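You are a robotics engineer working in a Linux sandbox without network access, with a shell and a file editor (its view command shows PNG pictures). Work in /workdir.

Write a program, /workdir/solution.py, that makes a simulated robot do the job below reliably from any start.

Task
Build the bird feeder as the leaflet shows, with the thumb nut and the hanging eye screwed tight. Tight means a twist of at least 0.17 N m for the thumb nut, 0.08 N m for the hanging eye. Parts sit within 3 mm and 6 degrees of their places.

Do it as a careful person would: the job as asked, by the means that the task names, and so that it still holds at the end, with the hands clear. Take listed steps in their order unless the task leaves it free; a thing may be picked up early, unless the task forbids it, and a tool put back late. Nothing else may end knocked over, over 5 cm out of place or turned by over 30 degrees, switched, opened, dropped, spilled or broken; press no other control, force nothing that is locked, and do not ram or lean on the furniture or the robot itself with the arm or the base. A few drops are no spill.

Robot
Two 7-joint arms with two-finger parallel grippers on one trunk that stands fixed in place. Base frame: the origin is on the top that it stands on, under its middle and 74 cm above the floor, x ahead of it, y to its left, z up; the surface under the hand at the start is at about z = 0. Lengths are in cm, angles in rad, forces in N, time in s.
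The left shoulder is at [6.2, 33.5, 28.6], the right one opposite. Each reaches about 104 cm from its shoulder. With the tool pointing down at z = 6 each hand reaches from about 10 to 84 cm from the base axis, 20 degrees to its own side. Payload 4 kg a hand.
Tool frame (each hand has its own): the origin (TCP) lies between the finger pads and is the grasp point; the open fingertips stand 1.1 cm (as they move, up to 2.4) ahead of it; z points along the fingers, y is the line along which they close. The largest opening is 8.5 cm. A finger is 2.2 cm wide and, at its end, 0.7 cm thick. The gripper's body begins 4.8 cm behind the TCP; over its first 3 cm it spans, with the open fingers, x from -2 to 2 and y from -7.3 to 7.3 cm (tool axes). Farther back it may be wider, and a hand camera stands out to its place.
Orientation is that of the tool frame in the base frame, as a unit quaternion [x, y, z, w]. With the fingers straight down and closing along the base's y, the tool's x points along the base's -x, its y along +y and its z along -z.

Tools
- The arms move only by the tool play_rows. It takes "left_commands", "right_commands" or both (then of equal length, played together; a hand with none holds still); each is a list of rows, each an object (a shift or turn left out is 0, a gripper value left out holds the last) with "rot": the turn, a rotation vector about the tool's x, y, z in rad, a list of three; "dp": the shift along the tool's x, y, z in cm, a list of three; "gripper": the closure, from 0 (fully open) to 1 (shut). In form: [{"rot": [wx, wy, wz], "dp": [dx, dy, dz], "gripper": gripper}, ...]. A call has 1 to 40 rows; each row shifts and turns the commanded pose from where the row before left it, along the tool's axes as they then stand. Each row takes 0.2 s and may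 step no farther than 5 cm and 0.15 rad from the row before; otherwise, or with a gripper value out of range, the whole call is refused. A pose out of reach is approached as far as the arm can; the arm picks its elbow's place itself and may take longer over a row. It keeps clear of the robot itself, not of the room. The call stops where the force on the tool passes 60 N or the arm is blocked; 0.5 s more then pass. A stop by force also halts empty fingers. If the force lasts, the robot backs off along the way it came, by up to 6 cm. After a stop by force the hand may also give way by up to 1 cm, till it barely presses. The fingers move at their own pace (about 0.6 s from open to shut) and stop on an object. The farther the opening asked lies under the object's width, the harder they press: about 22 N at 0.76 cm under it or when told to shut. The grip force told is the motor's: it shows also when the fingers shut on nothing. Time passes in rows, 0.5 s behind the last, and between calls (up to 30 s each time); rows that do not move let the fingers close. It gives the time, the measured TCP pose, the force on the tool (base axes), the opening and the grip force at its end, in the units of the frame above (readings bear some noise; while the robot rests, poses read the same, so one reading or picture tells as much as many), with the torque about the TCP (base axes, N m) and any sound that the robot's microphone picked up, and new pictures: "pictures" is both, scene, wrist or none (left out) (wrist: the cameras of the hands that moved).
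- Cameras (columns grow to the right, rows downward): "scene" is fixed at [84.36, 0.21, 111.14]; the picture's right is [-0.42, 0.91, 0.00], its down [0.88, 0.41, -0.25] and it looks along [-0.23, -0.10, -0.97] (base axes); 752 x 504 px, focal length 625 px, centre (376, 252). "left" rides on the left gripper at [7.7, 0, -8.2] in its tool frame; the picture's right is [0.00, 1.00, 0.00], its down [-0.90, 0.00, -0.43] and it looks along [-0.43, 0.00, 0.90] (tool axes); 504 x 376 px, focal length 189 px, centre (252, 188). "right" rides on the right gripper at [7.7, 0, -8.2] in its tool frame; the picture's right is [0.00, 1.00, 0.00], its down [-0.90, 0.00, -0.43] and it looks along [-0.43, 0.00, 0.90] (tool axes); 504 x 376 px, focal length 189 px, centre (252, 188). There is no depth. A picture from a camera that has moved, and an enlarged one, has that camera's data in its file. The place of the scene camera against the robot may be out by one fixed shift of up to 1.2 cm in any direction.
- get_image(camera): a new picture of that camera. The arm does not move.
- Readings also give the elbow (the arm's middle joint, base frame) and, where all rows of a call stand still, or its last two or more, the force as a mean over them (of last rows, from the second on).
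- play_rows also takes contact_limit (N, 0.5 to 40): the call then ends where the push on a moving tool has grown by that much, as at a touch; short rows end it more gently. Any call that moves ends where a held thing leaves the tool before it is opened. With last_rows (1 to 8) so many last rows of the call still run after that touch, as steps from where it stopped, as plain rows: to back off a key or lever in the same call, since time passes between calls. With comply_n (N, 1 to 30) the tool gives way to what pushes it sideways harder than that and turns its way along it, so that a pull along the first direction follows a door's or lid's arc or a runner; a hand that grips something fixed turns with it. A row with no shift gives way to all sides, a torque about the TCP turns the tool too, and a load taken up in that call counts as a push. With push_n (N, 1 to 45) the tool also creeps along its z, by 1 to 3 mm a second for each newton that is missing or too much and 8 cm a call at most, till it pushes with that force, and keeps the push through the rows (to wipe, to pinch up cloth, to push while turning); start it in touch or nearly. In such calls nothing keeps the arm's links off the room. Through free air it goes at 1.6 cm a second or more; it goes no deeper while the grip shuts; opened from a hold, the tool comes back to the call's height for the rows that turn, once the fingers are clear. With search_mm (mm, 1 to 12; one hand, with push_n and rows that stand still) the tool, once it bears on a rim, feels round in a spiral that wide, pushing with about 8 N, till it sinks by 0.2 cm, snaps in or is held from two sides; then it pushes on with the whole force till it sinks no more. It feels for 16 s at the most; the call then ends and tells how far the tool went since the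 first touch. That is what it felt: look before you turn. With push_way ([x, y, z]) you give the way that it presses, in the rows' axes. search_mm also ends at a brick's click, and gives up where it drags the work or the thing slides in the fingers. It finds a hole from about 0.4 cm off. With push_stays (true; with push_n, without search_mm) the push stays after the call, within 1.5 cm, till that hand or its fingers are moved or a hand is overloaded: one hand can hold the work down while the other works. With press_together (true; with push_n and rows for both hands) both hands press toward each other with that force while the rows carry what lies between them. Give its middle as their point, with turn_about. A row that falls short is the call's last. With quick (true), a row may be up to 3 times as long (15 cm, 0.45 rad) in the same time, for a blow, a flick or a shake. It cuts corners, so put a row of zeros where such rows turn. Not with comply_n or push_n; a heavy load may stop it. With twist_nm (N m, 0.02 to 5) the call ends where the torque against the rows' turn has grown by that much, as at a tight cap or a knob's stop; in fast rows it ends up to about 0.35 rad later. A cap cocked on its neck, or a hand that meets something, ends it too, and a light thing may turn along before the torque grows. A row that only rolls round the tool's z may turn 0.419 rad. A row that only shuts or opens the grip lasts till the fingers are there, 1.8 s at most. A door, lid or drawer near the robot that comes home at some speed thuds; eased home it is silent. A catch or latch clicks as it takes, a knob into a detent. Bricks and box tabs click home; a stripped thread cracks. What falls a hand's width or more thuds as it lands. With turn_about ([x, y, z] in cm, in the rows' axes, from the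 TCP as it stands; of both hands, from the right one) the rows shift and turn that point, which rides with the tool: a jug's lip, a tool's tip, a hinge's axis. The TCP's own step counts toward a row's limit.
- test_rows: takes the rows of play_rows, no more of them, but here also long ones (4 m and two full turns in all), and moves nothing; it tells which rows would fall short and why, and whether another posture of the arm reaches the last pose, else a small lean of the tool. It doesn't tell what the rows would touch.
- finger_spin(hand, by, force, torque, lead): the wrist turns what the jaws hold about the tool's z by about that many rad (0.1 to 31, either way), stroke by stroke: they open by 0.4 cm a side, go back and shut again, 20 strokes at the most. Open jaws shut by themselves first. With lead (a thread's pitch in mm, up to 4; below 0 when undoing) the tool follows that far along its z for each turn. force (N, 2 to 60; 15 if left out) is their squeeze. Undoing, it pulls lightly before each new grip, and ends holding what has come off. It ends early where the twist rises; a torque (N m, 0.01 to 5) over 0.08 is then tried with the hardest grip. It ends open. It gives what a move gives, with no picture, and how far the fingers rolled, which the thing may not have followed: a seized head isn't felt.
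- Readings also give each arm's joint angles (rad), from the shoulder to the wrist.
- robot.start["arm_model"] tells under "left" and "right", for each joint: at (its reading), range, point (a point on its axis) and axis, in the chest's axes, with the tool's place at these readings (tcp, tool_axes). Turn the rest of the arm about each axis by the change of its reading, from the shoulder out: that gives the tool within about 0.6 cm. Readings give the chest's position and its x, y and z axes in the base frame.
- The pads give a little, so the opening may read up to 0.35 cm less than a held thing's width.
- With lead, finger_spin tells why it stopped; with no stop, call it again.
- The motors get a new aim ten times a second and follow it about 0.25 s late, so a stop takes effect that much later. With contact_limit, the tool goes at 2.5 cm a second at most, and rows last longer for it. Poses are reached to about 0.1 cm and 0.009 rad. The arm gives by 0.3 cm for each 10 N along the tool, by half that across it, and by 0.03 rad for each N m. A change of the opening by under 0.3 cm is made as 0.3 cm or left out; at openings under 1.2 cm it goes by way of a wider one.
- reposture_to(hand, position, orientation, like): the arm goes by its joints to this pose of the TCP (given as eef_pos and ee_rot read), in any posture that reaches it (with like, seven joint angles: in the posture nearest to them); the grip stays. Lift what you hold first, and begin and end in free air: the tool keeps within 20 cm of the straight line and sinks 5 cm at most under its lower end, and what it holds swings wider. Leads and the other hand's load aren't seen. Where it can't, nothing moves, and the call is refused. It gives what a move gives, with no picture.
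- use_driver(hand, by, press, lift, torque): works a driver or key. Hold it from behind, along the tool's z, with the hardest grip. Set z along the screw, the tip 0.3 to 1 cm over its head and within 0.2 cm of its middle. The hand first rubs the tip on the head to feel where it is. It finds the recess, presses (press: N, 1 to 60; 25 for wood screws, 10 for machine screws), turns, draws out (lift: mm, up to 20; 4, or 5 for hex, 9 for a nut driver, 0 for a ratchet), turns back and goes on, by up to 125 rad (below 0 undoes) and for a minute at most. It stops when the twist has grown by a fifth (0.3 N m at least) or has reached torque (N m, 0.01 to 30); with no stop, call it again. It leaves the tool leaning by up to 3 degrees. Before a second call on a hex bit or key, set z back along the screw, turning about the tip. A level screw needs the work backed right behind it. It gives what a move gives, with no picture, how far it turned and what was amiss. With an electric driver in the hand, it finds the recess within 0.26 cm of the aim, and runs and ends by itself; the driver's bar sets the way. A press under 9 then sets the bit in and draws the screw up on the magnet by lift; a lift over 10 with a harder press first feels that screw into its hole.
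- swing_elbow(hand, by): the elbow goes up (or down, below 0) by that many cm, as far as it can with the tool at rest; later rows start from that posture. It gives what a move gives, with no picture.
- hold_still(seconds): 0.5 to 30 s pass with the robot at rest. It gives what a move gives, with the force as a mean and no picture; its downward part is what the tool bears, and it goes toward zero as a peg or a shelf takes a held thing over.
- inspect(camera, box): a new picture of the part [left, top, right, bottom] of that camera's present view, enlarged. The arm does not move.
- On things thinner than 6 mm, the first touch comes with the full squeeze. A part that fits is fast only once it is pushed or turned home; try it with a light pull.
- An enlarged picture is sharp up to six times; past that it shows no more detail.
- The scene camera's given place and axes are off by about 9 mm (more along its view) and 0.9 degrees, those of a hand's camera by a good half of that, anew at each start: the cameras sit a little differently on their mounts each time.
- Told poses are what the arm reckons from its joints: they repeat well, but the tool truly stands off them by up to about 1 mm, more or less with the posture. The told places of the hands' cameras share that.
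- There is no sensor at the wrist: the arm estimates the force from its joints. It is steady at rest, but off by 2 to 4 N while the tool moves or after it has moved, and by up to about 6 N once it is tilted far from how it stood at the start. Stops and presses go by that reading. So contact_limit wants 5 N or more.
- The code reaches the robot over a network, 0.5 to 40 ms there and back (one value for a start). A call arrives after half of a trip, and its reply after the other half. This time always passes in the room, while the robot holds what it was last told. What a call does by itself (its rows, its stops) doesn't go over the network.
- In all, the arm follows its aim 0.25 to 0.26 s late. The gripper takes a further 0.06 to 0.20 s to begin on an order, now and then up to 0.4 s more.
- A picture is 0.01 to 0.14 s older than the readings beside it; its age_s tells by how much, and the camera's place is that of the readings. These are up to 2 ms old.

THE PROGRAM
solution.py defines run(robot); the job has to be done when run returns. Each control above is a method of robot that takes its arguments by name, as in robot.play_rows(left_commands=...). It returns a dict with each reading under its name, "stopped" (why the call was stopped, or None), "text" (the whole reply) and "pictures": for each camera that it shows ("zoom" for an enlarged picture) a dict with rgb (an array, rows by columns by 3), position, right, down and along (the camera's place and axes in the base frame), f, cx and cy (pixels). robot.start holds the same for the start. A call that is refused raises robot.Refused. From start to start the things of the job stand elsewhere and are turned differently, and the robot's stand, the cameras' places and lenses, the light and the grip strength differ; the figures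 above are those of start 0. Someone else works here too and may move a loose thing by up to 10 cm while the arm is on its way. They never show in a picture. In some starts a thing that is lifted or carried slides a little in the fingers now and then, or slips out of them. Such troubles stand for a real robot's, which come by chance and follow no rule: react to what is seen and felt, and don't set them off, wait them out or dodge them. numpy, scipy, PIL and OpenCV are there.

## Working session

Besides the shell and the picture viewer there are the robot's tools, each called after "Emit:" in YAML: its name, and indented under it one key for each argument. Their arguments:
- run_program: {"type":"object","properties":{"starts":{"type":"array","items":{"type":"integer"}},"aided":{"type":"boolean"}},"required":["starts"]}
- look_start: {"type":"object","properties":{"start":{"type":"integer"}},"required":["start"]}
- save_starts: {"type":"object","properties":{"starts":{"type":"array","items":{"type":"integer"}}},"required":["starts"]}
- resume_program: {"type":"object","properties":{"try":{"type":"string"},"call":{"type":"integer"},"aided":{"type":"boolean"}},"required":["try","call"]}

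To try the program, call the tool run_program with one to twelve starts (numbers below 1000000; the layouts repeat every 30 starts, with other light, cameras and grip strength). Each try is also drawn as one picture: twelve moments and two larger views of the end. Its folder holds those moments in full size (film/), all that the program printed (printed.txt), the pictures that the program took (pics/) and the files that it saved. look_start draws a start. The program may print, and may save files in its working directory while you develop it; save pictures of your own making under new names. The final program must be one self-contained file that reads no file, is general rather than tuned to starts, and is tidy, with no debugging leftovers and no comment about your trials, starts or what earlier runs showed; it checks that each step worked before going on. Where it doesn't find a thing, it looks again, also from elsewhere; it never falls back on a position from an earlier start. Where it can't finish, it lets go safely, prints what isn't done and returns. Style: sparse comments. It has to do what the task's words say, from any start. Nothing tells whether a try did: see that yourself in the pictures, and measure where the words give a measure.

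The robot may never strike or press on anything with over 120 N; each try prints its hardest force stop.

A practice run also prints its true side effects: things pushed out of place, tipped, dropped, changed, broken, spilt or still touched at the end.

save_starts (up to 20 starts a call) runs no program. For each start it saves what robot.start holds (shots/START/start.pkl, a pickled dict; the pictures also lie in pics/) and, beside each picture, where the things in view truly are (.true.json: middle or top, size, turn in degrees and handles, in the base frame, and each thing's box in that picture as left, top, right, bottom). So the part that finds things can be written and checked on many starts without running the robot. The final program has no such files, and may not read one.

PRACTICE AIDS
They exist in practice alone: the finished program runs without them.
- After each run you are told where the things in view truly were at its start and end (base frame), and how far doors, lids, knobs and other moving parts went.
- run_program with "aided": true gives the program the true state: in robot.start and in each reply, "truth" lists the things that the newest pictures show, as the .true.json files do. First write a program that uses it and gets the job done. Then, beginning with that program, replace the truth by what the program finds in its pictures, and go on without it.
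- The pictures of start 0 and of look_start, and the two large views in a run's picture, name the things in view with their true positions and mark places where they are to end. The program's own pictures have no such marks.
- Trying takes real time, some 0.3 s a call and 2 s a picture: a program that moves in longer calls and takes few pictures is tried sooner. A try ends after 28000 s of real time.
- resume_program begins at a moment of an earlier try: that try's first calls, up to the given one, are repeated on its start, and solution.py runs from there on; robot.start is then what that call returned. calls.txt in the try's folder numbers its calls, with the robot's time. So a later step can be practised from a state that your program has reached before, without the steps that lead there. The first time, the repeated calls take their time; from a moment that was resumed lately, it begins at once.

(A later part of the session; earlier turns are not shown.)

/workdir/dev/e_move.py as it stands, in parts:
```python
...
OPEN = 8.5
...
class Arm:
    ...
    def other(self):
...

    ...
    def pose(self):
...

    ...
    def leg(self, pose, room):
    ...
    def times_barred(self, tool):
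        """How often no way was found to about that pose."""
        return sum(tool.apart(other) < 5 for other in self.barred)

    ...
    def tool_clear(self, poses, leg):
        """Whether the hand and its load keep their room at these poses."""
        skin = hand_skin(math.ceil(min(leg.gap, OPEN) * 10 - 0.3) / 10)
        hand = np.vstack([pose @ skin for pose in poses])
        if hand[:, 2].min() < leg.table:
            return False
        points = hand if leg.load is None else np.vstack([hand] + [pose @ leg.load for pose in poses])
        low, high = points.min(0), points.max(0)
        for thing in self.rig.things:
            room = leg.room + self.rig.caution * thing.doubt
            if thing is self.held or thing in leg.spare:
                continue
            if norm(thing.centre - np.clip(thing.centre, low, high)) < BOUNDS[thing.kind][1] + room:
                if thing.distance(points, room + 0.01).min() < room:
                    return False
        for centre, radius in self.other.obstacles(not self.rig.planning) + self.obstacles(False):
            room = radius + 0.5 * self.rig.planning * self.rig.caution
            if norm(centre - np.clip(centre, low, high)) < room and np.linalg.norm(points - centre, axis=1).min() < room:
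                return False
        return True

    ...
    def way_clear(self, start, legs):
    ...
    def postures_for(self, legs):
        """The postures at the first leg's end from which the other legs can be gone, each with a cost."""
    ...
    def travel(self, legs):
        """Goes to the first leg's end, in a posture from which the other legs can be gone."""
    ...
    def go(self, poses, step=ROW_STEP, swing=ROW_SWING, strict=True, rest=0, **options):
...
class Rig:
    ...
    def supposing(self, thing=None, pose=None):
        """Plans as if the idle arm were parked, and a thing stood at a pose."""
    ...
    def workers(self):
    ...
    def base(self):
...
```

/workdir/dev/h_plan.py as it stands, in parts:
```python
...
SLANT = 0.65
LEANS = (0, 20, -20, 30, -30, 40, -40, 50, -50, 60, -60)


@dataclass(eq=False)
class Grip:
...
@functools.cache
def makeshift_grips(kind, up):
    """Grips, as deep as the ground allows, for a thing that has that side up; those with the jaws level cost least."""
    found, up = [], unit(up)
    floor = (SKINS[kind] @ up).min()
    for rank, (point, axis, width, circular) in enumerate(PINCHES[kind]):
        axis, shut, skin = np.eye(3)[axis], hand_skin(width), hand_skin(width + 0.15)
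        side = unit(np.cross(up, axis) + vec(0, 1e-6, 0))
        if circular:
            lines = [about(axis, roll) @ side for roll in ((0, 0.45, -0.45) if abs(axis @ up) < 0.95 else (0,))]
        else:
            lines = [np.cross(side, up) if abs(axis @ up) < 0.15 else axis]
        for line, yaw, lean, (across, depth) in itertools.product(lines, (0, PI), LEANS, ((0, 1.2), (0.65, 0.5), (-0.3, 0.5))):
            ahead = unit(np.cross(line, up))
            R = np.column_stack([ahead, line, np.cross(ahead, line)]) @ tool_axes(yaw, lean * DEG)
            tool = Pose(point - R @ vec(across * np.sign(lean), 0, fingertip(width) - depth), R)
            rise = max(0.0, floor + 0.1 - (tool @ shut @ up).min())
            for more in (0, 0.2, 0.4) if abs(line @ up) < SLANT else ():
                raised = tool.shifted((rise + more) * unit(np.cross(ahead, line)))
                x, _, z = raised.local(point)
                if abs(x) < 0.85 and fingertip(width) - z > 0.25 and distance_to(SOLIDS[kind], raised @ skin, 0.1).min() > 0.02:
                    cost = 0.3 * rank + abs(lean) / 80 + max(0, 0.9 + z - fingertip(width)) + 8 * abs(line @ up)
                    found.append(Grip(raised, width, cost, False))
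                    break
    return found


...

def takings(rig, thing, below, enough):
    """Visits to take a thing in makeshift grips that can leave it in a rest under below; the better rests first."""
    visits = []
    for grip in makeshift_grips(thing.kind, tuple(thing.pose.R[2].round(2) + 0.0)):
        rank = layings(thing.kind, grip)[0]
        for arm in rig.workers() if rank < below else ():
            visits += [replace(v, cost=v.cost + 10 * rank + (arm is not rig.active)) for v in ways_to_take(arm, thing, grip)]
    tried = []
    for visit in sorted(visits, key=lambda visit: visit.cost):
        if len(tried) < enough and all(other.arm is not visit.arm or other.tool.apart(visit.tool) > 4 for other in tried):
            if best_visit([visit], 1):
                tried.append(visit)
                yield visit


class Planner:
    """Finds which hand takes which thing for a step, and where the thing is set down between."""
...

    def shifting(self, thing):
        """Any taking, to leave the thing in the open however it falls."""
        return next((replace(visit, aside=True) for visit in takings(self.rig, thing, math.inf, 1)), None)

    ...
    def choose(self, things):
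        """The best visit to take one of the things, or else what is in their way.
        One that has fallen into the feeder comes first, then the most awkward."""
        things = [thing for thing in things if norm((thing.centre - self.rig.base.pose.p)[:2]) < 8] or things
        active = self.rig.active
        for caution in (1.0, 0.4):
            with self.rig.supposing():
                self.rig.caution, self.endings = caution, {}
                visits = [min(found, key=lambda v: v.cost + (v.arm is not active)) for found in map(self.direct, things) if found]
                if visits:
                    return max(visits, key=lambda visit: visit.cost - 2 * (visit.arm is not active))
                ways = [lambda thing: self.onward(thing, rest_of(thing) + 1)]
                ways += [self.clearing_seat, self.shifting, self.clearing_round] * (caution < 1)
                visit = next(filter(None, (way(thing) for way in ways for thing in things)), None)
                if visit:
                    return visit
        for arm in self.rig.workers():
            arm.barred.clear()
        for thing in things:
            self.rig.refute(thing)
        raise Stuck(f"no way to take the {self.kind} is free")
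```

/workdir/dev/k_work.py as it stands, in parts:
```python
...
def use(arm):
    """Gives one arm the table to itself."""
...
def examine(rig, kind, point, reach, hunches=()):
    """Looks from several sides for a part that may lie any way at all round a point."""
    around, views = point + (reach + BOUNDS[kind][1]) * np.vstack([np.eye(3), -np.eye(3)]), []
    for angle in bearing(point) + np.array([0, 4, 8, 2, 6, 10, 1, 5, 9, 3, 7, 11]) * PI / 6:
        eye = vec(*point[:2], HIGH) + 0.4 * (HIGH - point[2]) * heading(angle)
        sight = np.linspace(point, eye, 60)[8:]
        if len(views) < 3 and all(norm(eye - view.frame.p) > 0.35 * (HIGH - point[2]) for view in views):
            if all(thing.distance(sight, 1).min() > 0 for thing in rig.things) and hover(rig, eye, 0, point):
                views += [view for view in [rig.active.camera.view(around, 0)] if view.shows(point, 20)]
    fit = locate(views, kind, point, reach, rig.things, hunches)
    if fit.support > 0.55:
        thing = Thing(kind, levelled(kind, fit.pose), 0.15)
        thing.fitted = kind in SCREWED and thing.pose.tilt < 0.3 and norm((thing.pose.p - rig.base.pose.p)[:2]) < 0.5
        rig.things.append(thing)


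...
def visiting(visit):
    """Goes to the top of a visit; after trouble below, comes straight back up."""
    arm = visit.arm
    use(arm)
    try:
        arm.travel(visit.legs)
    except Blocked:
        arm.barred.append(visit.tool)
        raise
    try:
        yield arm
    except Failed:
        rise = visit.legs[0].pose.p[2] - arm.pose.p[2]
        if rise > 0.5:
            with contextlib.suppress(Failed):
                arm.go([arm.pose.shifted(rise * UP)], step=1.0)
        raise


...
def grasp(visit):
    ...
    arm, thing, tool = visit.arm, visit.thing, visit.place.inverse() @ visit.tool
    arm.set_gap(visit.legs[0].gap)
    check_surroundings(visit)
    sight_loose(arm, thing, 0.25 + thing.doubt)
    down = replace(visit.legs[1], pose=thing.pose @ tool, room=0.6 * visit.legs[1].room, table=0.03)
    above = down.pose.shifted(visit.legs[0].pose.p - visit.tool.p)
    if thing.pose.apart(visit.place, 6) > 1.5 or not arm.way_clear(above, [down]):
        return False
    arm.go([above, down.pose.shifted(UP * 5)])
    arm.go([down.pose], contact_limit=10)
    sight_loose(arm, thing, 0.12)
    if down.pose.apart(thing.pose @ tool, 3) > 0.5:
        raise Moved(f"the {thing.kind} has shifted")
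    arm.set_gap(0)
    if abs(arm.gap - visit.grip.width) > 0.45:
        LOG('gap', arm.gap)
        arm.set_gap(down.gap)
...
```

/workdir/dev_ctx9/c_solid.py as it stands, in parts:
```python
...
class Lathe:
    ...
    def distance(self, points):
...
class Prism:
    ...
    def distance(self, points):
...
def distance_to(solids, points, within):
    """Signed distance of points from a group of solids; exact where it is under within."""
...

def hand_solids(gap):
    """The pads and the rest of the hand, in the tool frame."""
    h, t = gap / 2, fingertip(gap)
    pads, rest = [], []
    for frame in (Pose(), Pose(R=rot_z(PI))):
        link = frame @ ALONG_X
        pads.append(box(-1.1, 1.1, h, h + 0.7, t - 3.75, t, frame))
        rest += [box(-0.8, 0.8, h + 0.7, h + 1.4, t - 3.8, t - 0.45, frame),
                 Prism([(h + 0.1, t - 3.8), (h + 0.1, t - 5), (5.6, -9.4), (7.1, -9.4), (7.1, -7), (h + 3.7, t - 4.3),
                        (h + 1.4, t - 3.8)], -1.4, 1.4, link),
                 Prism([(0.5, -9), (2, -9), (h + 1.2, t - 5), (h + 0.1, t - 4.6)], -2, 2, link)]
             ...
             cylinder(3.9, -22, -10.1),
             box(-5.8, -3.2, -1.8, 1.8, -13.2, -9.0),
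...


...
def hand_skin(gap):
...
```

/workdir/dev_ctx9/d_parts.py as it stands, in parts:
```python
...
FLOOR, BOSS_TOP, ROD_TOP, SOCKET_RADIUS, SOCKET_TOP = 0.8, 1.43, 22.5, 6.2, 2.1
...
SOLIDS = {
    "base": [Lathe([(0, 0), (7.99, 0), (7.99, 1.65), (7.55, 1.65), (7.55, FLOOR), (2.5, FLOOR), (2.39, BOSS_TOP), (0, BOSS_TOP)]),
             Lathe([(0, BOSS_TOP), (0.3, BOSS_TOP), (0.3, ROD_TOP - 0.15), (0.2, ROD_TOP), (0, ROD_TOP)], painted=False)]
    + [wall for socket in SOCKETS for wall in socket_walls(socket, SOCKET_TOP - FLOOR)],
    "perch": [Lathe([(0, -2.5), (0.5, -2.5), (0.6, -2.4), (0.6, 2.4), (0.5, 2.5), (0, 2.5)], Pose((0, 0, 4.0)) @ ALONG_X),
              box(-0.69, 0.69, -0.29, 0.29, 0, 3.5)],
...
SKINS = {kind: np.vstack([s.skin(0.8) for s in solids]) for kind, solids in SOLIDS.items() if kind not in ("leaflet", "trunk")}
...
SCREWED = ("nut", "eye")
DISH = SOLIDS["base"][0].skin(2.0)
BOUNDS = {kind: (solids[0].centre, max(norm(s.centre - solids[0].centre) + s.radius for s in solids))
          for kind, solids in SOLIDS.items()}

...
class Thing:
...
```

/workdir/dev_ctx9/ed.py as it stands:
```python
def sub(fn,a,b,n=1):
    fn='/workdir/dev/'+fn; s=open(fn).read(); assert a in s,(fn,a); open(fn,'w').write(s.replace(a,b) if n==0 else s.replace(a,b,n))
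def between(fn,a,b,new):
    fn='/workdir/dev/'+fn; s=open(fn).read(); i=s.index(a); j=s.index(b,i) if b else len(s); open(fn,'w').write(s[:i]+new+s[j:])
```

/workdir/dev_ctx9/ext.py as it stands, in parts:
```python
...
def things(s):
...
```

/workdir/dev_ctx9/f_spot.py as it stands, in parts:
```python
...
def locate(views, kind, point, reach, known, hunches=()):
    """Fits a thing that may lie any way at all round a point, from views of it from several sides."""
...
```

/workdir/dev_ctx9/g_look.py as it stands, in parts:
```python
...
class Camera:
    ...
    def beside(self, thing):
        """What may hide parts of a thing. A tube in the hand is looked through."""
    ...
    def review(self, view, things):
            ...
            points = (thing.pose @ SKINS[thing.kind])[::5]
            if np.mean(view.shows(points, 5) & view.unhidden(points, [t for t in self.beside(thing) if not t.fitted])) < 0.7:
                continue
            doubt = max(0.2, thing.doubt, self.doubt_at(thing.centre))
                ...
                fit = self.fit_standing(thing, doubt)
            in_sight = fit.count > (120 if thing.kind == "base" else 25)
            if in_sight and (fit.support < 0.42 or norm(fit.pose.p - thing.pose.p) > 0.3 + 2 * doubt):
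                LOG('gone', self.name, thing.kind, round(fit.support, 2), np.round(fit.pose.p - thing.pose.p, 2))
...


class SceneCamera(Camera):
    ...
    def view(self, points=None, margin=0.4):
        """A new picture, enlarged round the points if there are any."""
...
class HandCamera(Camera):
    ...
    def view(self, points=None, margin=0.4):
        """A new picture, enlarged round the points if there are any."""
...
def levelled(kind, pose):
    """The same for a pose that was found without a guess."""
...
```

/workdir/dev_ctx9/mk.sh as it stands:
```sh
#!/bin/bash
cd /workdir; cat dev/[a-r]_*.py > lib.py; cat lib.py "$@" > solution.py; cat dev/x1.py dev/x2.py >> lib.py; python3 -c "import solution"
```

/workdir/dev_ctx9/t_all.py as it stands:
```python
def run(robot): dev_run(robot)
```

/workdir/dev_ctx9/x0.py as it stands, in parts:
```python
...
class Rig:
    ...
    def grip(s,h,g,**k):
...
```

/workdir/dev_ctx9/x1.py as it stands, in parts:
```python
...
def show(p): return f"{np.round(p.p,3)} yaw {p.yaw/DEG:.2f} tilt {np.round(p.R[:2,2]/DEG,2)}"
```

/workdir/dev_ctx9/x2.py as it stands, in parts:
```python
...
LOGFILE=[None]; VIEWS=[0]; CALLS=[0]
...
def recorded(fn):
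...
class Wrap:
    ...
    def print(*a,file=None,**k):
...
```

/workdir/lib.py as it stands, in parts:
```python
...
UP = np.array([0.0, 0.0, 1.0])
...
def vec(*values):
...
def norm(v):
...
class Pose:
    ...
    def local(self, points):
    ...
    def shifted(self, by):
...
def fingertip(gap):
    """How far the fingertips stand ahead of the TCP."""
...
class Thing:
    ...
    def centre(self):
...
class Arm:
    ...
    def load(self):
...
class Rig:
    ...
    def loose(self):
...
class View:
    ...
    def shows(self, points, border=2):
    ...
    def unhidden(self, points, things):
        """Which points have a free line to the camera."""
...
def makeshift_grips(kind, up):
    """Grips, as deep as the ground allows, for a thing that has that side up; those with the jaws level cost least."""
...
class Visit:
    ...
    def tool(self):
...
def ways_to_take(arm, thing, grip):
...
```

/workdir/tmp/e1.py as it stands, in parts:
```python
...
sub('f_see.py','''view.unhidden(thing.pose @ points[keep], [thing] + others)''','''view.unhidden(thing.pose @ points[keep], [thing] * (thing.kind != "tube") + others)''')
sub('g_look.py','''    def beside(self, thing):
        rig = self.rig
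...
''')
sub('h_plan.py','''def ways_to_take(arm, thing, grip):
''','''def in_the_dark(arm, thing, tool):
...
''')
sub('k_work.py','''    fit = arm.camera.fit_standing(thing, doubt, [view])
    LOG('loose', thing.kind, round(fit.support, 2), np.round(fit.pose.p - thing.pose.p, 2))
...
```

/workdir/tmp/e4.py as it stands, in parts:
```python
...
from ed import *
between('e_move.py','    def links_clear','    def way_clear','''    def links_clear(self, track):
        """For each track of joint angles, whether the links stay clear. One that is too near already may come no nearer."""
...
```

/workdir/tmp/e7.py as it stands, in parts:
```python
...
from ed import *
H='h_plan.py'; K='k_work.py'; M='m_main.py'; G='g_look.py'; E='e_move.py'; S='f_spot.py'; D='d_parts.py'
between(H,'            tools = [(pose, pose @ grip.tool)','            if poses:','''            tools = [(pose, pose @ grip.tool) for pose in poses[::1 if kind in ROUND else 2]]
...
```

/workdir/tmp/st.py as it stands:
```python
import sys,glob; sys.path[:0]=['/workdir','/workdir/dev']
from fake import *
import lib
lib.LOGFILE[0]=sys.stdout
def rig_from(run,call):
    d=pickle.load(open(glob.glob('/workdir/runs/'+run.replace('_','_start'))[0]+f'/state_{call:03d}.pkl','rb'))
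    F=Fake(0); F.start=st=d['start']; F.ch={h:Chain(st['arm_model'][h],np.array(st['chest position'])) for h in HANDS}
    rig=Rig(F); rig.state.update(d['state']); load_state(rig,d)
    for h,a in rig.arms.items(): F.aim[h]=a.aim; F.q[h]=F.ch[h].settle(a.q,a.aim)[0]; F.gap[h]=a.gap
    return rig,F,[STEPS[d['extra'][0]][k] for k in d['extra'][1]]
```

View /workdir/tmp/a.jpg

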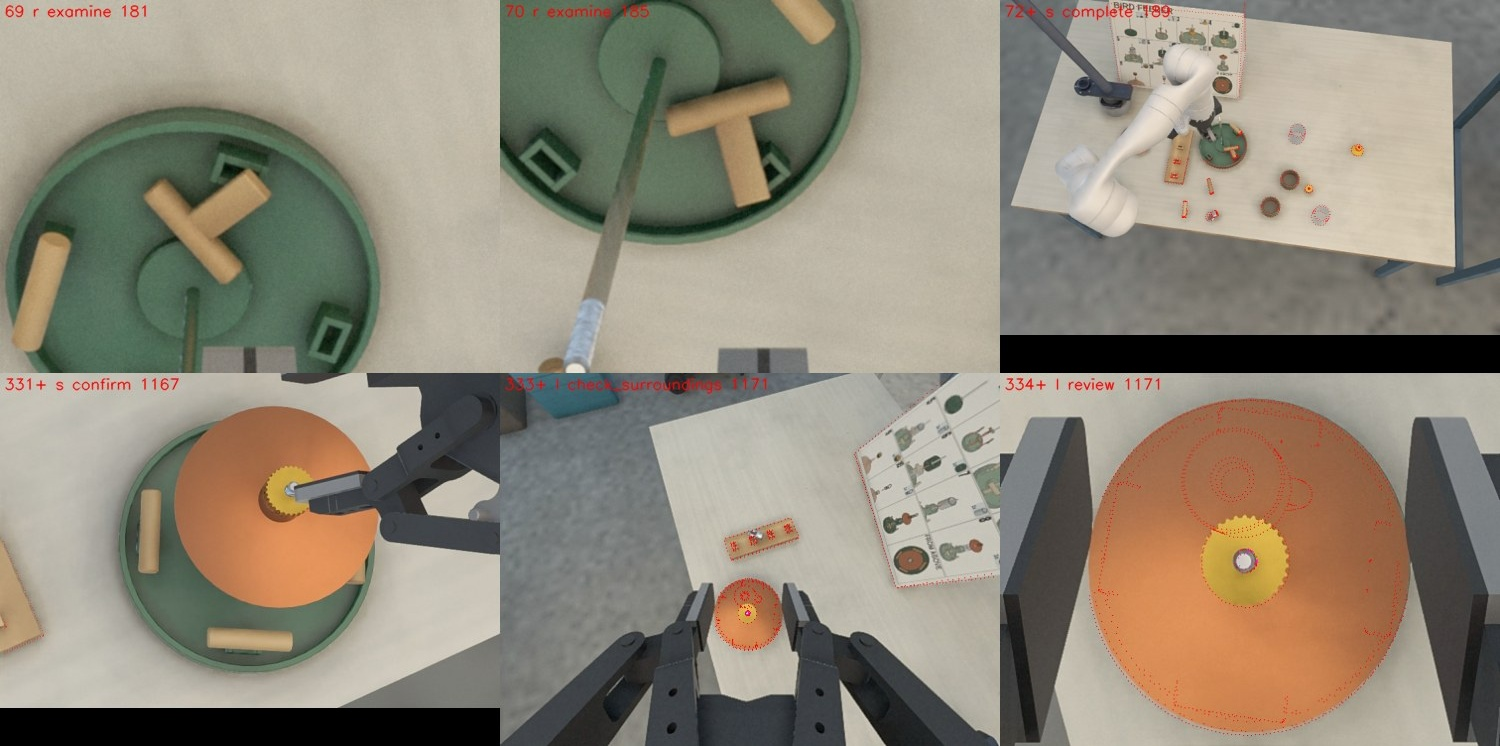

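```bash
cd /workdir && python3 - <<'E'
import sys; sys.path.insert(0,'/workdir/dev')
from ed import *
sub('c_solid.py','''def hand_solids(gap):''','''@functools.lru_cache(maxsize=200)
def hand_solids(gap):''')
sub('d_parts.py','''DISH = SOLIDS["base"][0].skin(2.0)
''','''DISH = SOLIDS["base"][0].skin(2.0)
ROD = np.linspace(5 * UP, (ROD_TOP - 0.2) * UP, 12)
''')
sub('e_move.py','''        """Whether the hand and its load keep their room at these poses."""
        skin = hand_skin(math.ceil(min(leg.gap, OPEN) * 10 - 0.3) / 10)
        hand = np.vstack([pose @ skin for pose in poses])
''','''        """Whether the hand and its load keep their room at these poses. The rod is so thin that it gets a test of its own."""
        gap = math.ceil(min(leg.gap, OPEN) * 10 - 0.3) / 10
        hand = np.vstack([pose @ hand_skin(gap) for pose in poses])
''')
sub('e_move.py','''                if thing.distance(points, room + 0.01).min() < room:
                    return False
''','''                if thing.distance(points, room + 0.01).min() < room:
                    return False
                if thing.kind == "base":
                    rod = np.vstack([pose.local(thing.pose @ ROD) for pose in poses])
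                    if distance_to(hand_solids(gap)[1], rod, 0.4).min() < 0.35:
                        return False
''')
sub('k_work.py','''    """Goes to the top of a visit; after trouble below, comes straight back up."""
    arm = visit.arm
    use(arm)
    try:
        arm.travel(visit.legs)
    except Blocked:
        arm.barred.append(visit.tool)
        raise
    try:
        yield arm
    except Failed:
        rise = visit.legs[0].pose.p[2] - arm.pose.p[2]
        if rise > 0.5:
''','''    """Goes to the top of a visit; after trouble below, comes straight back up."""
    arm, arrived = visit.arm, False
    use(arm)
    try:
        arm.travel(visit.legs)
        arrived = True
        yield arm
    except Failed as trouble:
        if isinstance(trouble, Blocked):
            arm.barred.append(visit.tool)
        rise = visit.legs[0].pose.p[2] - arm.pose.p[2]
        if arrived and rise > 0.5:
''')
sub('e_move.py','"""How often no way was found to about that pose."""','"""How often the arm has failed to get to about that pose."""')
sub('k_work.py','arm.go([above, down.pose.shifted(UP * 5)])','arm.go([above, above.shifted(-2 * UP)])')
sub('k_work.py','''    if fit.support > 0.55:
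        thing = Thing(kind, levelled(kind, fit.pose), 0.15)
''','''    skin = fit.pose @ SKINS[kind]
    if fit.support > 0.55 and min(skin[:, 2].min(), *(other.distance(skin, 1).min() for other in rig.things)) < 0.7:
        thing = Thing(kind, levelled(kind, fit.pose), 0.15)
''')
sub('g_look.py','''            in_sight = fit.count > (120 if thing.kind == "base" else 25)
            if in_sight and (fit.support < 0.42 or norm(fit.pose.p - thing.pose.p) > 0.3 + 2 * doubt):''','''            count, support = (120, 0.28) if thing.kind == "base" else (25, 0.42)
            if fit.count > count and (fit.support < support or norm(fit.pose.p - thing.pose.p) > 0.3 + 2 * doubt):''')
E
sed -n '/^def locate/,$p' dev/f_spot.py; grep -h "gone.* base" runs/0[34]*/log.txt | sort | uniq | head -20
bash dev/mk.sh dev/x1.py dev/x2.py dev/t_all.py; cat > tmp/d411.py <<'E'
import sys; sys.path.insert(0,'/workdir/tmp')
from st import *
rig,F,seats=rig_from('042_411',154)
views=[recorded(f'/workdir/runs/042_start411/v_0{k}.pkl') for k in (69,70,71)]
lib.LOGFILE[0]=open('/dev/null','w')
fit=locate(views,'perch',vec(43.4,-14.4,4),4,rig.things,[]); th=Thing('perch',levelled('perch',fit.pose),.15); rig.things.append(th); print(show(th.pose),th.pose.R[2], th.pose@np.array([[0,0,0],[2.5,0,4],[-2.5,0,4]]))
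pickle.dump((th.pose.p,th.pose.R),open('/workdir/tmp/p411.pkl','wb'))
rig.caution=.4
from collections import Counter
C=Counter()
with rig.supposing():
  for g in makeshift_grips('perch',tuple(th.pose.R[2].round(2)+0.)):
    for arm in rig.workers():
      for v in list(ways_to_take(arm,th,g))[2:]:
        why='ease' if v.cost==math.inf else 'tool' if not arm.tool_clear([v.tool],v.legs[1]) else 'post' if not len(arm.postures_for(v.legs)[1]) else 'way' if not arm.way_clear(v.legs[0].pose,v.legs) else 'ok'
        if why=='tool':
            P=v.tool@hand_skin(round(v.legs[1].gap,1)); d=rig.base.distance(P,1); why+='-low' if P[d.argmin(),2]<3 else '-rod'
        C[g.width,arm.name,why]+=1
print(C)
E
OMP_NUM_THREADS=1 python3 tmp/d411.py
```

```text
def locate(views, kind, point, reach, known, hunches=()):
    """Fits a thing that may lie any way at all round a point, from views of it from several sides."""
    fits = (fit_shape(views, kind, pose, vec(0.15, 0.15, 0.25, 0.02, 0.02, 0.2), others=known) for pose in hunches)
    best = max((fit for fit in fits if fit.count > 80), key=lambda fit: fit.support, default=Fit(Pose(point)))
    LOG('hunch', kind, round(best.support, 2), best.count, best.pose.p.round(2), round(best.pose.tilt / DEG))
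    if best.support > 0.6:
        return best
    middle, eyes = BOUNDS[kind][0], np.array([view.frame.p for view in views])
    poses = [Pose(point - R @ middle, R) for R in attitudes(kind)]
    guesses = []
    for matches in zip(*(Matcher(view, kind, point, reach, alike(known, kind)).best(poses) for view in views)):
        for pair in itertools.combinations(range(len(views)), 2):
            rays = unit([matches[k][1] @ middle - eyes[k] for k in pair])
            square = np.eye(3) - rays[:, :, None] * rays[:, None]
            centre = np.linalg.solve(square.sum(0) + 1e-3 * np.eye(3), np.einsum("nij,nj->i", square, eyes[list(pair)]) + 1e-3 * point)
            miss = np.linalg.norm(np.einsum("nij,nj->ni", square, centre - eyes[list(pair)]), axis=1).sum()
            R = matches[0][1].R
            guesses.append((sum(matches[k][0] for k in pair) - 0.3 * max(0, miss - 0.3), Pose(centre - R @ middle, R)))
    tried, spread = [], vec(0.2, 0.2, 0.25, 0.12, 0.12, 0.12)
    for _, pose in sorted(guesses, key=lambda entry: -entry[0]):
        if len(tried) < 8 and best.support < 0.8 and all(pose.apart(other, 2) > 0.9 for other in tried):
            tried.append(pose)
            fit = fit_shape(views, kind, pose, spread, others=known, count=200)
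            fit = fit_shape(views, kind, fit.pose, spread / 2, others=known)
            LOG('locate', kind, round(fit.support, 2), fit.count, (fit.pose @ middle).round(1), round(fit.pose.tilt / DEG))
            taken = any(other.kind == kind and norm(other.centre - fit.pose @ middle) < 1.2 for other in known)
            if fit.count > 80 and fit.support > best.support + 0.02 and not taken:
                best = fit
    return best


def blobs(view, kind, known):
    """Patches of a thing's colour on the table that no known thing accounts for: their middles and half sizes."""
    mask = ((colour_of(view, TINT_OF[kind]) > 0.5) & ~view.covered(known, 2)).astype(np.uint8)
    mask = cv2.morphologyEx(cv2.morphologyEx(mask, cv2.MORPH_CLOSE, np.ones((3, 3))), cv2.MORPH_OPEN, np.ones((3, 3)))
    _, _, stats, middles = cv2.connectedComponentsWithStats(mask)
    least, most = {"base": (40, 600), "holder": (30, 400), "roof": (20, 300), "tube": (5, 200), "ring": (4, 200)}.get(kind, (1.2, 100))
    for (_, _, width, height, area), middle in zip(stats[1:], middles[1:]):
        point = view.on_level(middle, 1.5)
        scale = view.scale(point)
        if -25 < point[0] < 100 and abs(point[1]) < 95 and least < area / scale ** 2 < most and max(width, height) < 40 * scale:
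            yield point, np.clip(max(width, height) / scale / 2, 1.5, 10)


def on_table(view, thing, known):
    """Whether what shows round a thing is mostly bare table."""
    radius = np.linalg.norm(PAINTED[thing.kind] - BOUNDS[thing.kind][0], axis=2).max()
    patch = view.patch(thing.centre, radius + 3, 3)
    inside = patch.silhouette(thing.pose @ FACETS[thing.kind])
    round_it = (grown(inside, 7) > grown(inside, 2)) & ~patch.covered(known, 2)
    ratio = np.log((patch.smooth[round_it] + 4) / (view.white + 4))
    return round_it.sum() < 40 or np.mean((np.ptp(ratio, axis=1) < 0.09) & (ratio.mean(1) > -0.35)) > 0.55


def best_turn(view, thing):
    """The turn of the base at which its sockets show best."""
    points, ways, painted = seen_edges(view, thing, [], 600)

    def score(pose):
        pixels, normals, _ = edge_motion(view, pose @ points, ways @ pose.R.T, thing.centre)
        return view.edge_profiles(pixels, normals, 2, thing.kind, painted)[1].max(1)[on_sockets].mean()

    on_sockets = np.abs(np.hypot(*points[:, :2].T) - SOCKET_RADIUS) < 1
    poses = [thing.pose @ Pose(R=rot_z(angle * DEG)) for angle in range(-45, 45, 2)]
    return max(poses, key=score) if on_sockets.any() else thing.pose


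   gone left base 0.08 [ 0.27 -0.13  0.01] #235
   gone left base 0.24 [-0.22  0.08  0.  ] #294
   gone left base 0.33 [0.01 0.05 0.  ] #319
   gone left base 0.33 [0.01 0.06 0.  ] #309
   gone left base 0.33 [0.02 0.05 0.  ] #299
   gone left base 0.33 [0.02 0.05 0.  ] #314
   gone left base 0.33 [0.02 0.05 0.  ] #324
   gone left base 0.33 [0.02 0.05 0.  ] #329
   gone left base 0.33 [0.03 0.05 0.  ] #304
   gone left base 0.34 [0.01 0.05 0.  ] #334
   gone right base 0.29 [ 0.03 -0.04  0.01] #339
   gone right base 0.3 [ 0.05 -0.03  0.01] #315
   gone right base 0.3 [-0.01 -0.09  0.01] #290
[ 43.464 -15.115   2.963] yaw -156.75 tilt [-24.6   48.62] [ 0.1891033   0.93207453 -0.30899353] [[ 43.46408034 -15.11520153   2.96320233]
 [ 39.49089524 -12.69006201   2.19998647]
 [ 44.00180812 -10.75159265   1.25446995]]
Counter({(1.2, 'left', 'tool-low'): 87, (1.2, 'right', 'tool-low'): 67, (1.38, 'right', 'tool-low'): 46, (1.38, 'left', 'tool-low'): 25, (1.2, 'left', 'tool-rod'): 21, (1.2, 'right', 'tool-rod'): 19, (1.38, 'left', 'tool-rod'): 14, (1.38, 'right', 'tool-rod'): 14, (5.0, 'left', 'tool-rod'): 6, (5.0, 'right', 'tool-rod'): 6})
```

```bash
cd /workdir && python3 - <<'E'
import sys; sys.path.insert(0,'/workdir/dev')
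from ed import *
sub('g_look.py','''            count, support = (120, 0.28) if thing.kind == "base" else (25, 0.42)
            if fit.count > count and (fit.support < support or norm(fit.pose.p - thing.pose.p) > 0.3 + 2 * doubt):''','''            in_sight = fit.count > (120 if thing.kind == "base" else 25)
            if in_sight and (fit.support < 0.42 or norm(fit.pose.p - thing.pose.p) > 0.3 + 2 * doubt):''')
sub('g_look.py','''            if np.mean(view.shows(points, 5) & view.unhidden(points, [t for t in self.beside(thing) if not t.fitted])) < 0.7:
''','''            screens = [other for other in self.beside(thing) if not other.fitted or other.kind == "roof"]
            if np.mean(view.shows(points, 5) & view.unhidden(points, screens)) < 0.7:
''')
sub('h_plan.py','((0, 1.2), (0.65, 0.5), (-0.3, 0.5))','BITES')
sub('h_plan.py','''LEANS = (0, 20, -20, 30, -30, 40, -40, 50, -50, 60, -60)
''','''LEANS = (0, 20, -20, 30, -30, 40, -40, 50, -50, 60, -60)
# Where on the pads a makeshift grip may hold: how far off their middle line, and how far from their tips.
BITES = ((0, 1.2), (0.65, 0.5), (-0.3, 0.5), (0.8, 0.27))
''')
E
bash dev/mk.sh dev/x1.py dev/x2.py dev/t_all.py; OMP_NUM_THREADS=1 python3 tmp/d411.py | tail -1
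cat > tmp/d413.py <<'E'
import sys; sys.path.insert(0,'/workdir/tmp')
from st import *
for run,call in (('042_413',141),('042_406',int(sys.argv[1])),('042_411',154)):
    rig,F,seats=rig_from(run,call); k=seats[0].kind
    if '411' in run: rig.things.append(Thing('perch',Pose(*pickle.load(open('/workdir/tmp/p411.pkl','rb'))),.15))
    t=time.time()
    try:
        v=Planner(rig,seats).choose([t for t in rig.loose() if t.kind==k]); print(run,v.arm.name,v.thing.centre.round(1),show(v.tool),v.grip.width,v.aside,rig.caution,round(time.time()-t))
    except Failed as e: print(run,e)
E
OMP_NUM_THREADS=1 python3 tmp/d413.py $(ls runs/042_start406/state_* | tail -2 | head -1 | sed 's/.*_//; s/.pkl//')
```

```text
Counter({(1.2, 'left', 'tool-low'): 113, (1.2, 'right', 'tool-low'): 85, (1.38, 'right', 'tool-low'): 60, (1.2, 'left', 'tool-rod'): 40, (1.2, 'right', 'tool-rod'): 37, (1.38, 'left', 'tool-low'): 32, (1.38, 'left', 'tool-rod'): 20, (1.38, 'right', 'tool-rod'): 20, (5.0, 'left', 'tool-rod'): 8, (5.0, 'right', 'tool-rod'): 8})
042_413 right [46.6 -8.1  2.2] [48.375 -6.715  4.671] yaw 38.78 tilt [-15.2  -11.99] 1.38 False 1.0 1
042_406 left [36.1  7.6  6.1] [36.273  6.991  6.879] yaw -78.40 tilt [-7.42 36.16] 5.0 False 1.0 1
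042_411 no way to take the perch is free
```

```bash
cd /workdir && cat > tmp/d411.py <<'E'
import sys; sys.path.insert(0,'/workdir/tmp')
from st import *
rig,F,seats=rig_from('042_411',154)
th=Thing('perch',Pose(*pickle.load(open('/workdir/tmp/p411.pkl','rb'))),.15); rig.things.append(th)
rig.caution=.4; out=[]
with rig.supposing():
  for g in makeshift_grips('perch',tuple(th.pose.R[2].round(2)+0.)):
      arm=rig.arms['right']
      for v in list(ways_to_take(arm,th,g))[2:]:
            P=v.tool@hand_skin(round(v.legs[1].gap,1)); d=rig.base.distance(P,1); low=P[:,2]<3.5
            P2=v.tool@hand_skin(round(g.width,1)); d2=rig.base.distance(P2,1)
            out.append((round(min(d[low].min(),d2.min()),2),round(d[~low].min(),2),g.width,rig.base.pose.local(P[low][d[low].argmin()]).round(1).tolist(),v.tool.R[2].round(2).tolist()))
for o in sorted(out,reverse=True)[:14]: print(o)
E
OMP_NUM_THREADS=1 python3 tmp/d411.py
```

```text
(0.23, 0.04, 1.2, [1.6, -3.3, 1.0], [0.45, 0.43, -0.78])
(0.23, 0.04, 1.2, [1.6, -3.3, 1.0], [-0.45, -0.43, -0.78])
(0.17, 1.0, 1.2, [5.2, -2.6, 1.0], [0.87, 0.0, -0.5])
(0.04, 0.37, 1.38, [4.7, -3.2, 1.7], [0.85, 0.19, -0.49])
(0.03, 0.47, 1.38, [4.7, -3.2, 1.8], [0.75, 0.19, -0.63])
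(0.03, 0.47, 1.38, [4.7, -3.2, 1.8], [-0.75, -0.19, -0.63])
(0.02, 1.0, 1.38, [4.7, -3.2, 1.8], [0.75, -0.19, -0.63])
(0.02, 1.0, 1.38, [4.7, -3.2, 1.8], [-0.75, 0.19, -0.63])
(0.01, 1.0, 1.2, [5.1, -2.6, 0.8], [0.87, 0.0, -0.5])
(0.01, -0.1, 1.2, [7.1, -2.1, 1.8], [0.34, -0.0, -0.94])
(0.01, -0.1, 1.2, [5.0, -2.7, 0.8], [0.34, -0.0, -0.94])
(0.01, -0.12, 1.38, [4.8, -3.5, 2.2], [0.63, 0.19, -0.75])
(0.01, -0.12, 1.38, [4.8, -3.5, 2.2], [-0.63, -0.19, -0.75])
(-0.0, 0.12, 1.2, [-0.3, 0.1, 3.4], [0.77, 0.0, -0.64])
```

```bash
cd /workdir && python3 - <<'E'
import sys; sys.path.insert(0,'/workdir/dev')
from ed import *
sub('h_plan.py','''BITES = ((0, 1.2), (0.65, 0.5), (-0.3, 0.5), (0.8, 0.27))
''','''BITES, NIBBLES = ((0, 1.2), (0.65, 0.5), (-0.3, 0.5)), ((0.8, 0.1), (0, 0.1), (-0.8, 0.1))
''')
sub('h_plan.py','def makeshift_grips(kind, up):','def makeshift_grips(kind, up, bites):')
sub('h_plan.py','LEANS, BITES):','LEANS, bites):')
sub('h_plan.py','''                if abs(x) < 0.85 and fingertip(width) - z > 0.25 and distance_to(SOLIDS[kind], raised @ skin, 0.1).min() > 0.02:''',
'''                on_pads = abs(x) < 0.85 and fingertip(width) - z > min(0.25, depth / 2)
                if on_pads and distance_to(SOLIDS[kind], raised @ skin, 0.1).min() > 0.02:''')
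sub('h_plan.py','def takings(rig, thing, below, enough):','def takings(rig, thing, below, enough, bites=BITES):')
sub('h_plan.py','tuple(thing.pose.R[2].round(2) + 0.0)):','tuple(thing.pose.R[2].round(2) + 0.0), bites):')
sub('h_plan.py','def shifting(self, thing):','def shifting(self, thing, bites=BITES):')
sub('h_plan.py','takings(self.rig, thing, math.inf, 1))','takings(self.rig, thing, math.inf, 1, bites))')
sub('h_plan.py','''                ways += [self.clearing_seat, self.shifting, self.clearing_round] * (caution < 1)
''','''                if caution < 1:
                    ways += [self.clearing_seat, self.shifting, self.clearing_round, lambda thing: self.shifting(thing, NIBBLES)]
''')
E
bash dev/mk.sh dev/x1.py dev/x2.py dev/t_all.py; OMP_NUM_THREADS=1 python3 tmp/d413.py $(ls runs/042_start406/state_* | tail -2 | head -1 | sed 's/.*_//; s/.pkl//'); cat dev/t_res.py; head -3 runs/042_start411/calls.txt; grep -c . runs/042_start411/calls.txt; grep -n "178\.[0-9]" runs/042_start411/calls.txt | cut -c1-100
```

```text
042_413 right [46.6 -8.1  2.2] [48.375 -6.715  4.671] yaw 38.78 tilt [-15.2  -11.99] 1.38 False 1.0 1
042_406 left [36.1  7.6  6.1] [36.273  6.991  6.879] yaw -78.40 tilt [-7.42 36.16] 5.0 False 1.0 1
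042_411 no way to take the perch is free
def run(robot):
    n0=[0]
    def stop(rig,n):
        n0[0]+=1
        if n0[0]>1: raise SystemExit
    dev_run(robot,'/workdir/runs/026_start0/state_116.pkl',stop)
1 1.0 s play_rows
2 1.9 s play_rows
3 1.9 s test_rows
202
154:154 178.8 s play_rows
155:155 178.8 s test_rows
```

```bash
cd /workdir && grep -n "NIBBLES\|bites\|BITES\|on_pads" dev/*.py && diff dev_ctx9/h_plan.py dev/h_plan.py
```

```text
dev/h_plan.py:7:BITES, NIBBLES = ((0, 1.2), (0.65, 0.5), (-0.3, 0.5)), ((0.8, 0.1), (0, 0.1), (-0.8, 0.1))
dev/h_plan.py:52:def makeshift_grips(kind, up, bites):
dev/h_plan.py:63:        for line, yaw, lean, (across, depth) in itertools.product(lines, (0, PI), LEANS, bites):
dev/h_plan.py:71:                on_pads = abs(x) < 0.85 and fingertip(width) - z > min(0.25, depth / 2)
dev/h_plan.py:72:                if on_pads and distance_to(SOLIDS[kind], raised @ skin, 0.1).min() > 0.02:
dev/h_plan.py:255:def takings(rig, thing, below, enough, bites=BITES):
dev/h_plan.py:258:    for grip in makeshift_grips(thing.kind, tuple(thing.pose.R[2].round(2) + 0.0), bites):
dev/h_plan.py:313:    def shifting(self, thing, bites=BITES):
dev/h_plan.py:315:        return next((replace(visit, aside=True) for visit in takings(self.rig, thing, math.inf, 1, bites)), None)
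dev/h_plan.py:351:                    ways += [self.clearing_seat, self.shifting, self.clearing_round, lambda thing: self.shifting(thing, NIBBLES)]
5a6,7
> # Where on the pads a makeshift grip may hold: how far off their middle line, and how far from their tips.
> BITES, NIBBLES = ((0, 1.2), (0.65, 0.5), (-0.3, 0.5)), ((0.8, 0.1), (0, 0.1), (-0.8, 0.1))
50c52
< def makeshift_grips(kind, up):
---
> def makeshift_grips(kind, up, bites):
61c63
<         for line, yaw, lean, (across, depth) in itertools.product(lines, (0, PI), LEANS, ((0, 1.2), (0.65, 0.5), (-0.3, 0.5))):
---
>         for line, yaw, lean, (across, depth) in itertools.product(lines, (0, PI), LEANS, bites):
69c71,72
<                 if abs(x) < 0.85 and fingertip(width) - z > 0.25 and distance_to(SOLIDS[kind], raised @ skin, 0.1).min() > 0.02:
---
>                 on_pads = abs(x) < 0.85 and fingertip(width) - z > min(0.25, depth / 2)
>                 if on_pads and distance_to(SOLIDS[kind], raised @ skin, 0.1).min() > 0.02:
145c148
<         if any(other is arm and tool.apart(visit.tool) < 5 for other, tool in arm.rig.barred):
---
>         if not visit.seat and arm.times_barred(visit.tool):
205c208,209
<             visits.append(Visit(arm, thing, legs, place, (ease(arm, tool) + ease(arm, legs[0].pose)) / 2, seat=seat))
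---
>             cost = (ease(arm, tool) + ease(arm, legs[0].pose)) / 2 + 5 * arm.times_barred(tool)
>             visits.append(Visit(arm, thing, legs, place, cost, seat=seat))
209,210c213,218
< def visits_to_lay(arm, thing, hold, width, places):
<     for place in places:
---
> def visits_to_lay(arm, thing, hold, grip, spot):
>     """The grip may have been taken on any of the thing's like sides."""
>     side = (grip.tool @ hold).yaw
>     side = Pose(R=rot_z(side if thing.kind in ROUND else PI * round(side / PI)))
>     for yaw, pose in itertools.product(np.arange(18) * PI / 9, layings(thing.kind, grip)[1]):
>         place = Pose(spot, rot_z(yaw)) @ pose @ side
212,213c220,221
<         legs = [Leg(tool.shifted(RISE * UP), width, 1.0, hold @ SKINS[thing.kind], (thing,)),
<                 Leg(tool, min(width + 2.0, OPEN), 1.0, spare=(thing,), table=-0.15)]
---
>         legs = [Leg(tool.shifted(RISE * UP), grip.width, 1.0, hold @ SKINS[thing.kind], (thing,)),
>                 Leg(tool, min(grip.width + 2.0, OPEN), 1.0, spare=(thing,), table=-0.15)]
247,251c255
< def places_at(kind, grip, spot):
<     return [Pose(spot, rot_z(yaw)) @ pose for yaw in np.arange(18) * PI / 9 for pose in layings(kind, grip)[1]]
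< 
< 
< def takings(rig, thing, below, enough):
---
> def takings(rig, thing, below, enough, bites=BITES):
254c258
<     for grip in makeshift_grips(thing.kind, tuple(thing.pose.R[2].round(2) + 0.0)):
---
>     for grip in makeshift_grips(thing.kind, tuple(thing.pose.R[2].round(2) + 0.0), bites):
279a284,286
>     def finishers(self, thing):
>         return [arm for arm in self.rig.workers() if any(self.ending(arm, grip, thing) is not None for grip in GRIPS[self.kind])]
> 
293c300
<         finishers = [a for a in self.rig.workers() if any(self.ending(a, g, thing) is not None for g in GRIPS[self.kind])]
---
>         finishers = self.finishers(thing)
295,296c302
<             visits = visits_to_lay(arm, thing, hold, grip.width, places_at(self.kind, grip, spot))
<             for visit in good_visits(visits, 1 + effort // 2):
---
>             for visit in good_visits(visits_to_lay(arm, thing, hold, grip, spot), 1 + effort // 2):
307c313
<     def shifting(self, thing):
---
>     def shifting(self, thing, bites=BITES):
309c315
<         return next((replace(visit, aside=True) for visit in takings(self.rig, thing, math.inf, 1)), None)
---
>         return next((replace(visit, aside=True) for visit in takings(self.rig, thing, math.inf, 1, bites)), None)
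311,314c317,320
<     def clearing(self, thing):
<         """A taking of a part that stands in the way of another."""
<         others = [other for other in self.rig.loose() if other.kind not in FIXTURES and 0 < norm(other.centre - thing.centre) < 20]
<         others.sort(key=lambda other: norm(other.centre - thing.centre))
---
>     def clearing(self, point, possible):
>         """A taking of a part near a point without which something is possible."""
>         others = [other for other in self.rig.loose() if other.kind not in FIXTURES and 0 < norm(other.centre - point) < 24]
>         others.sort(key=lambda other: norm(other.centre - point))
319c325
<                 helps = self.shifting(thing)
---
>                 helps = possible()
324a331,337
>     def clearing_seat(self, thing):
>         point = self.rig.base.pose @ self.seats[0].pose.p
>         return None if self.finishers(thing) else self.clearing(point, lambda: Planner(self.rig, self.seats).finishers(thing))
> 
>     def clearing_round(self, thing):
>         return self.clearing(thing.centre, lambda: self.shifting(thing))
> 
336c349,351
<                 ways = (lambda thing: self.onward(thing, rest_of(thing) + 1),) + (self.shifting, self.clearing) * (caution < 1)
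---
>                 ways = [lambda thing: self.onward(thing, rest_of(thing) + 1)]
>                 if caution < 1:
>                     ways += [self.clearing_seat, self.shifting, self.clearing_round, lambda thing: self.shifting(thing, NIBBLES)]
340c355,356
<         self.rig.barred.clear()
---
>         for arm in self.rig.workers():
>             arm.barred.clear()
```

```bash
cd /workdir && wc -l dev/*.py && cat dev/final.sh dev/mk.sh dev/ed.py tmp/all.sh
```

```text
   125 dev/a_base.py
    85 dev/b_kin.py
   183 dev/c_solid.py
    91 dev/d_parts.py
    25 dev/dims.py
   472 dev/e_move.py
     4 dev/ed.py
    17 dev/ext.py
   265 dev/f_see.py
   193 dev/f_spot.py
    41 dev/fake.py
   308 dev/g_look.py
    18 dev/gv.py
   361 dev/h_plan.py
   438 dev/k_work.py
   139 dev/m_main.py
     9 dev/sheet.py
    48 dev/t1.py
     7 dev/t2.py
    18 dev/t3.py
     9 dev/t4.py
     1 dev/t_all.py
     3 dev/t_drop.py
     6 dev/t_res.py
     6 dev/t_survey.py
    14 dev/t_x.py
    49 dev/x0.py
    25 dev/x1.py
    73 dev/x2.py
    29 dev/x3.py
  3062 total
#!/bin/bash
cd /workdir; cat dev/[a-r]_*.py | grep -v "^ *LOG(" | sed -e :a -e '/^\n*$/{$d;N;ba' -e '}' > ${1:-solution.py}
#!/bin/bash
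cd /workdir; cat dev/[a-r]_*.py > lib.py; cat lib.py "$@" > solution.py; cat dev/x1.py dev/x2.py >> lib.py; python3 -c "import solution"
def sub(fn,a,b,n=1):
    fn='/workdir/dev/'+fn; s=open(fn).read(); assert a in s,(fn,a); open(fn,'w').write(s.replace(a,b) if n==0 else s.replace(a,b,n))
def between(fn,a,b,new):
    fn='/workdir/dev/'+fn; s=open(fn).read(); i=s.index(a); j=s.index(b,i) if b else len(s); open(fn,'w').write(s[:i]+new+s[j:])
#!/bin/bash
cd /workdir; export OMP_NUM_THREADS=1
timeout 3000 python3 $1 $(seq 0 2 29) > tmp/p0.txt 2>&1 &
timeout 3000 python3 $1 $(seq 1 2 29) > tmp/p1.txt 2>&1; wait; cat tmp/p0.txt tmp/p1.txt | sort -s -n -k1,1 | cut -c1-${2:-220}
```

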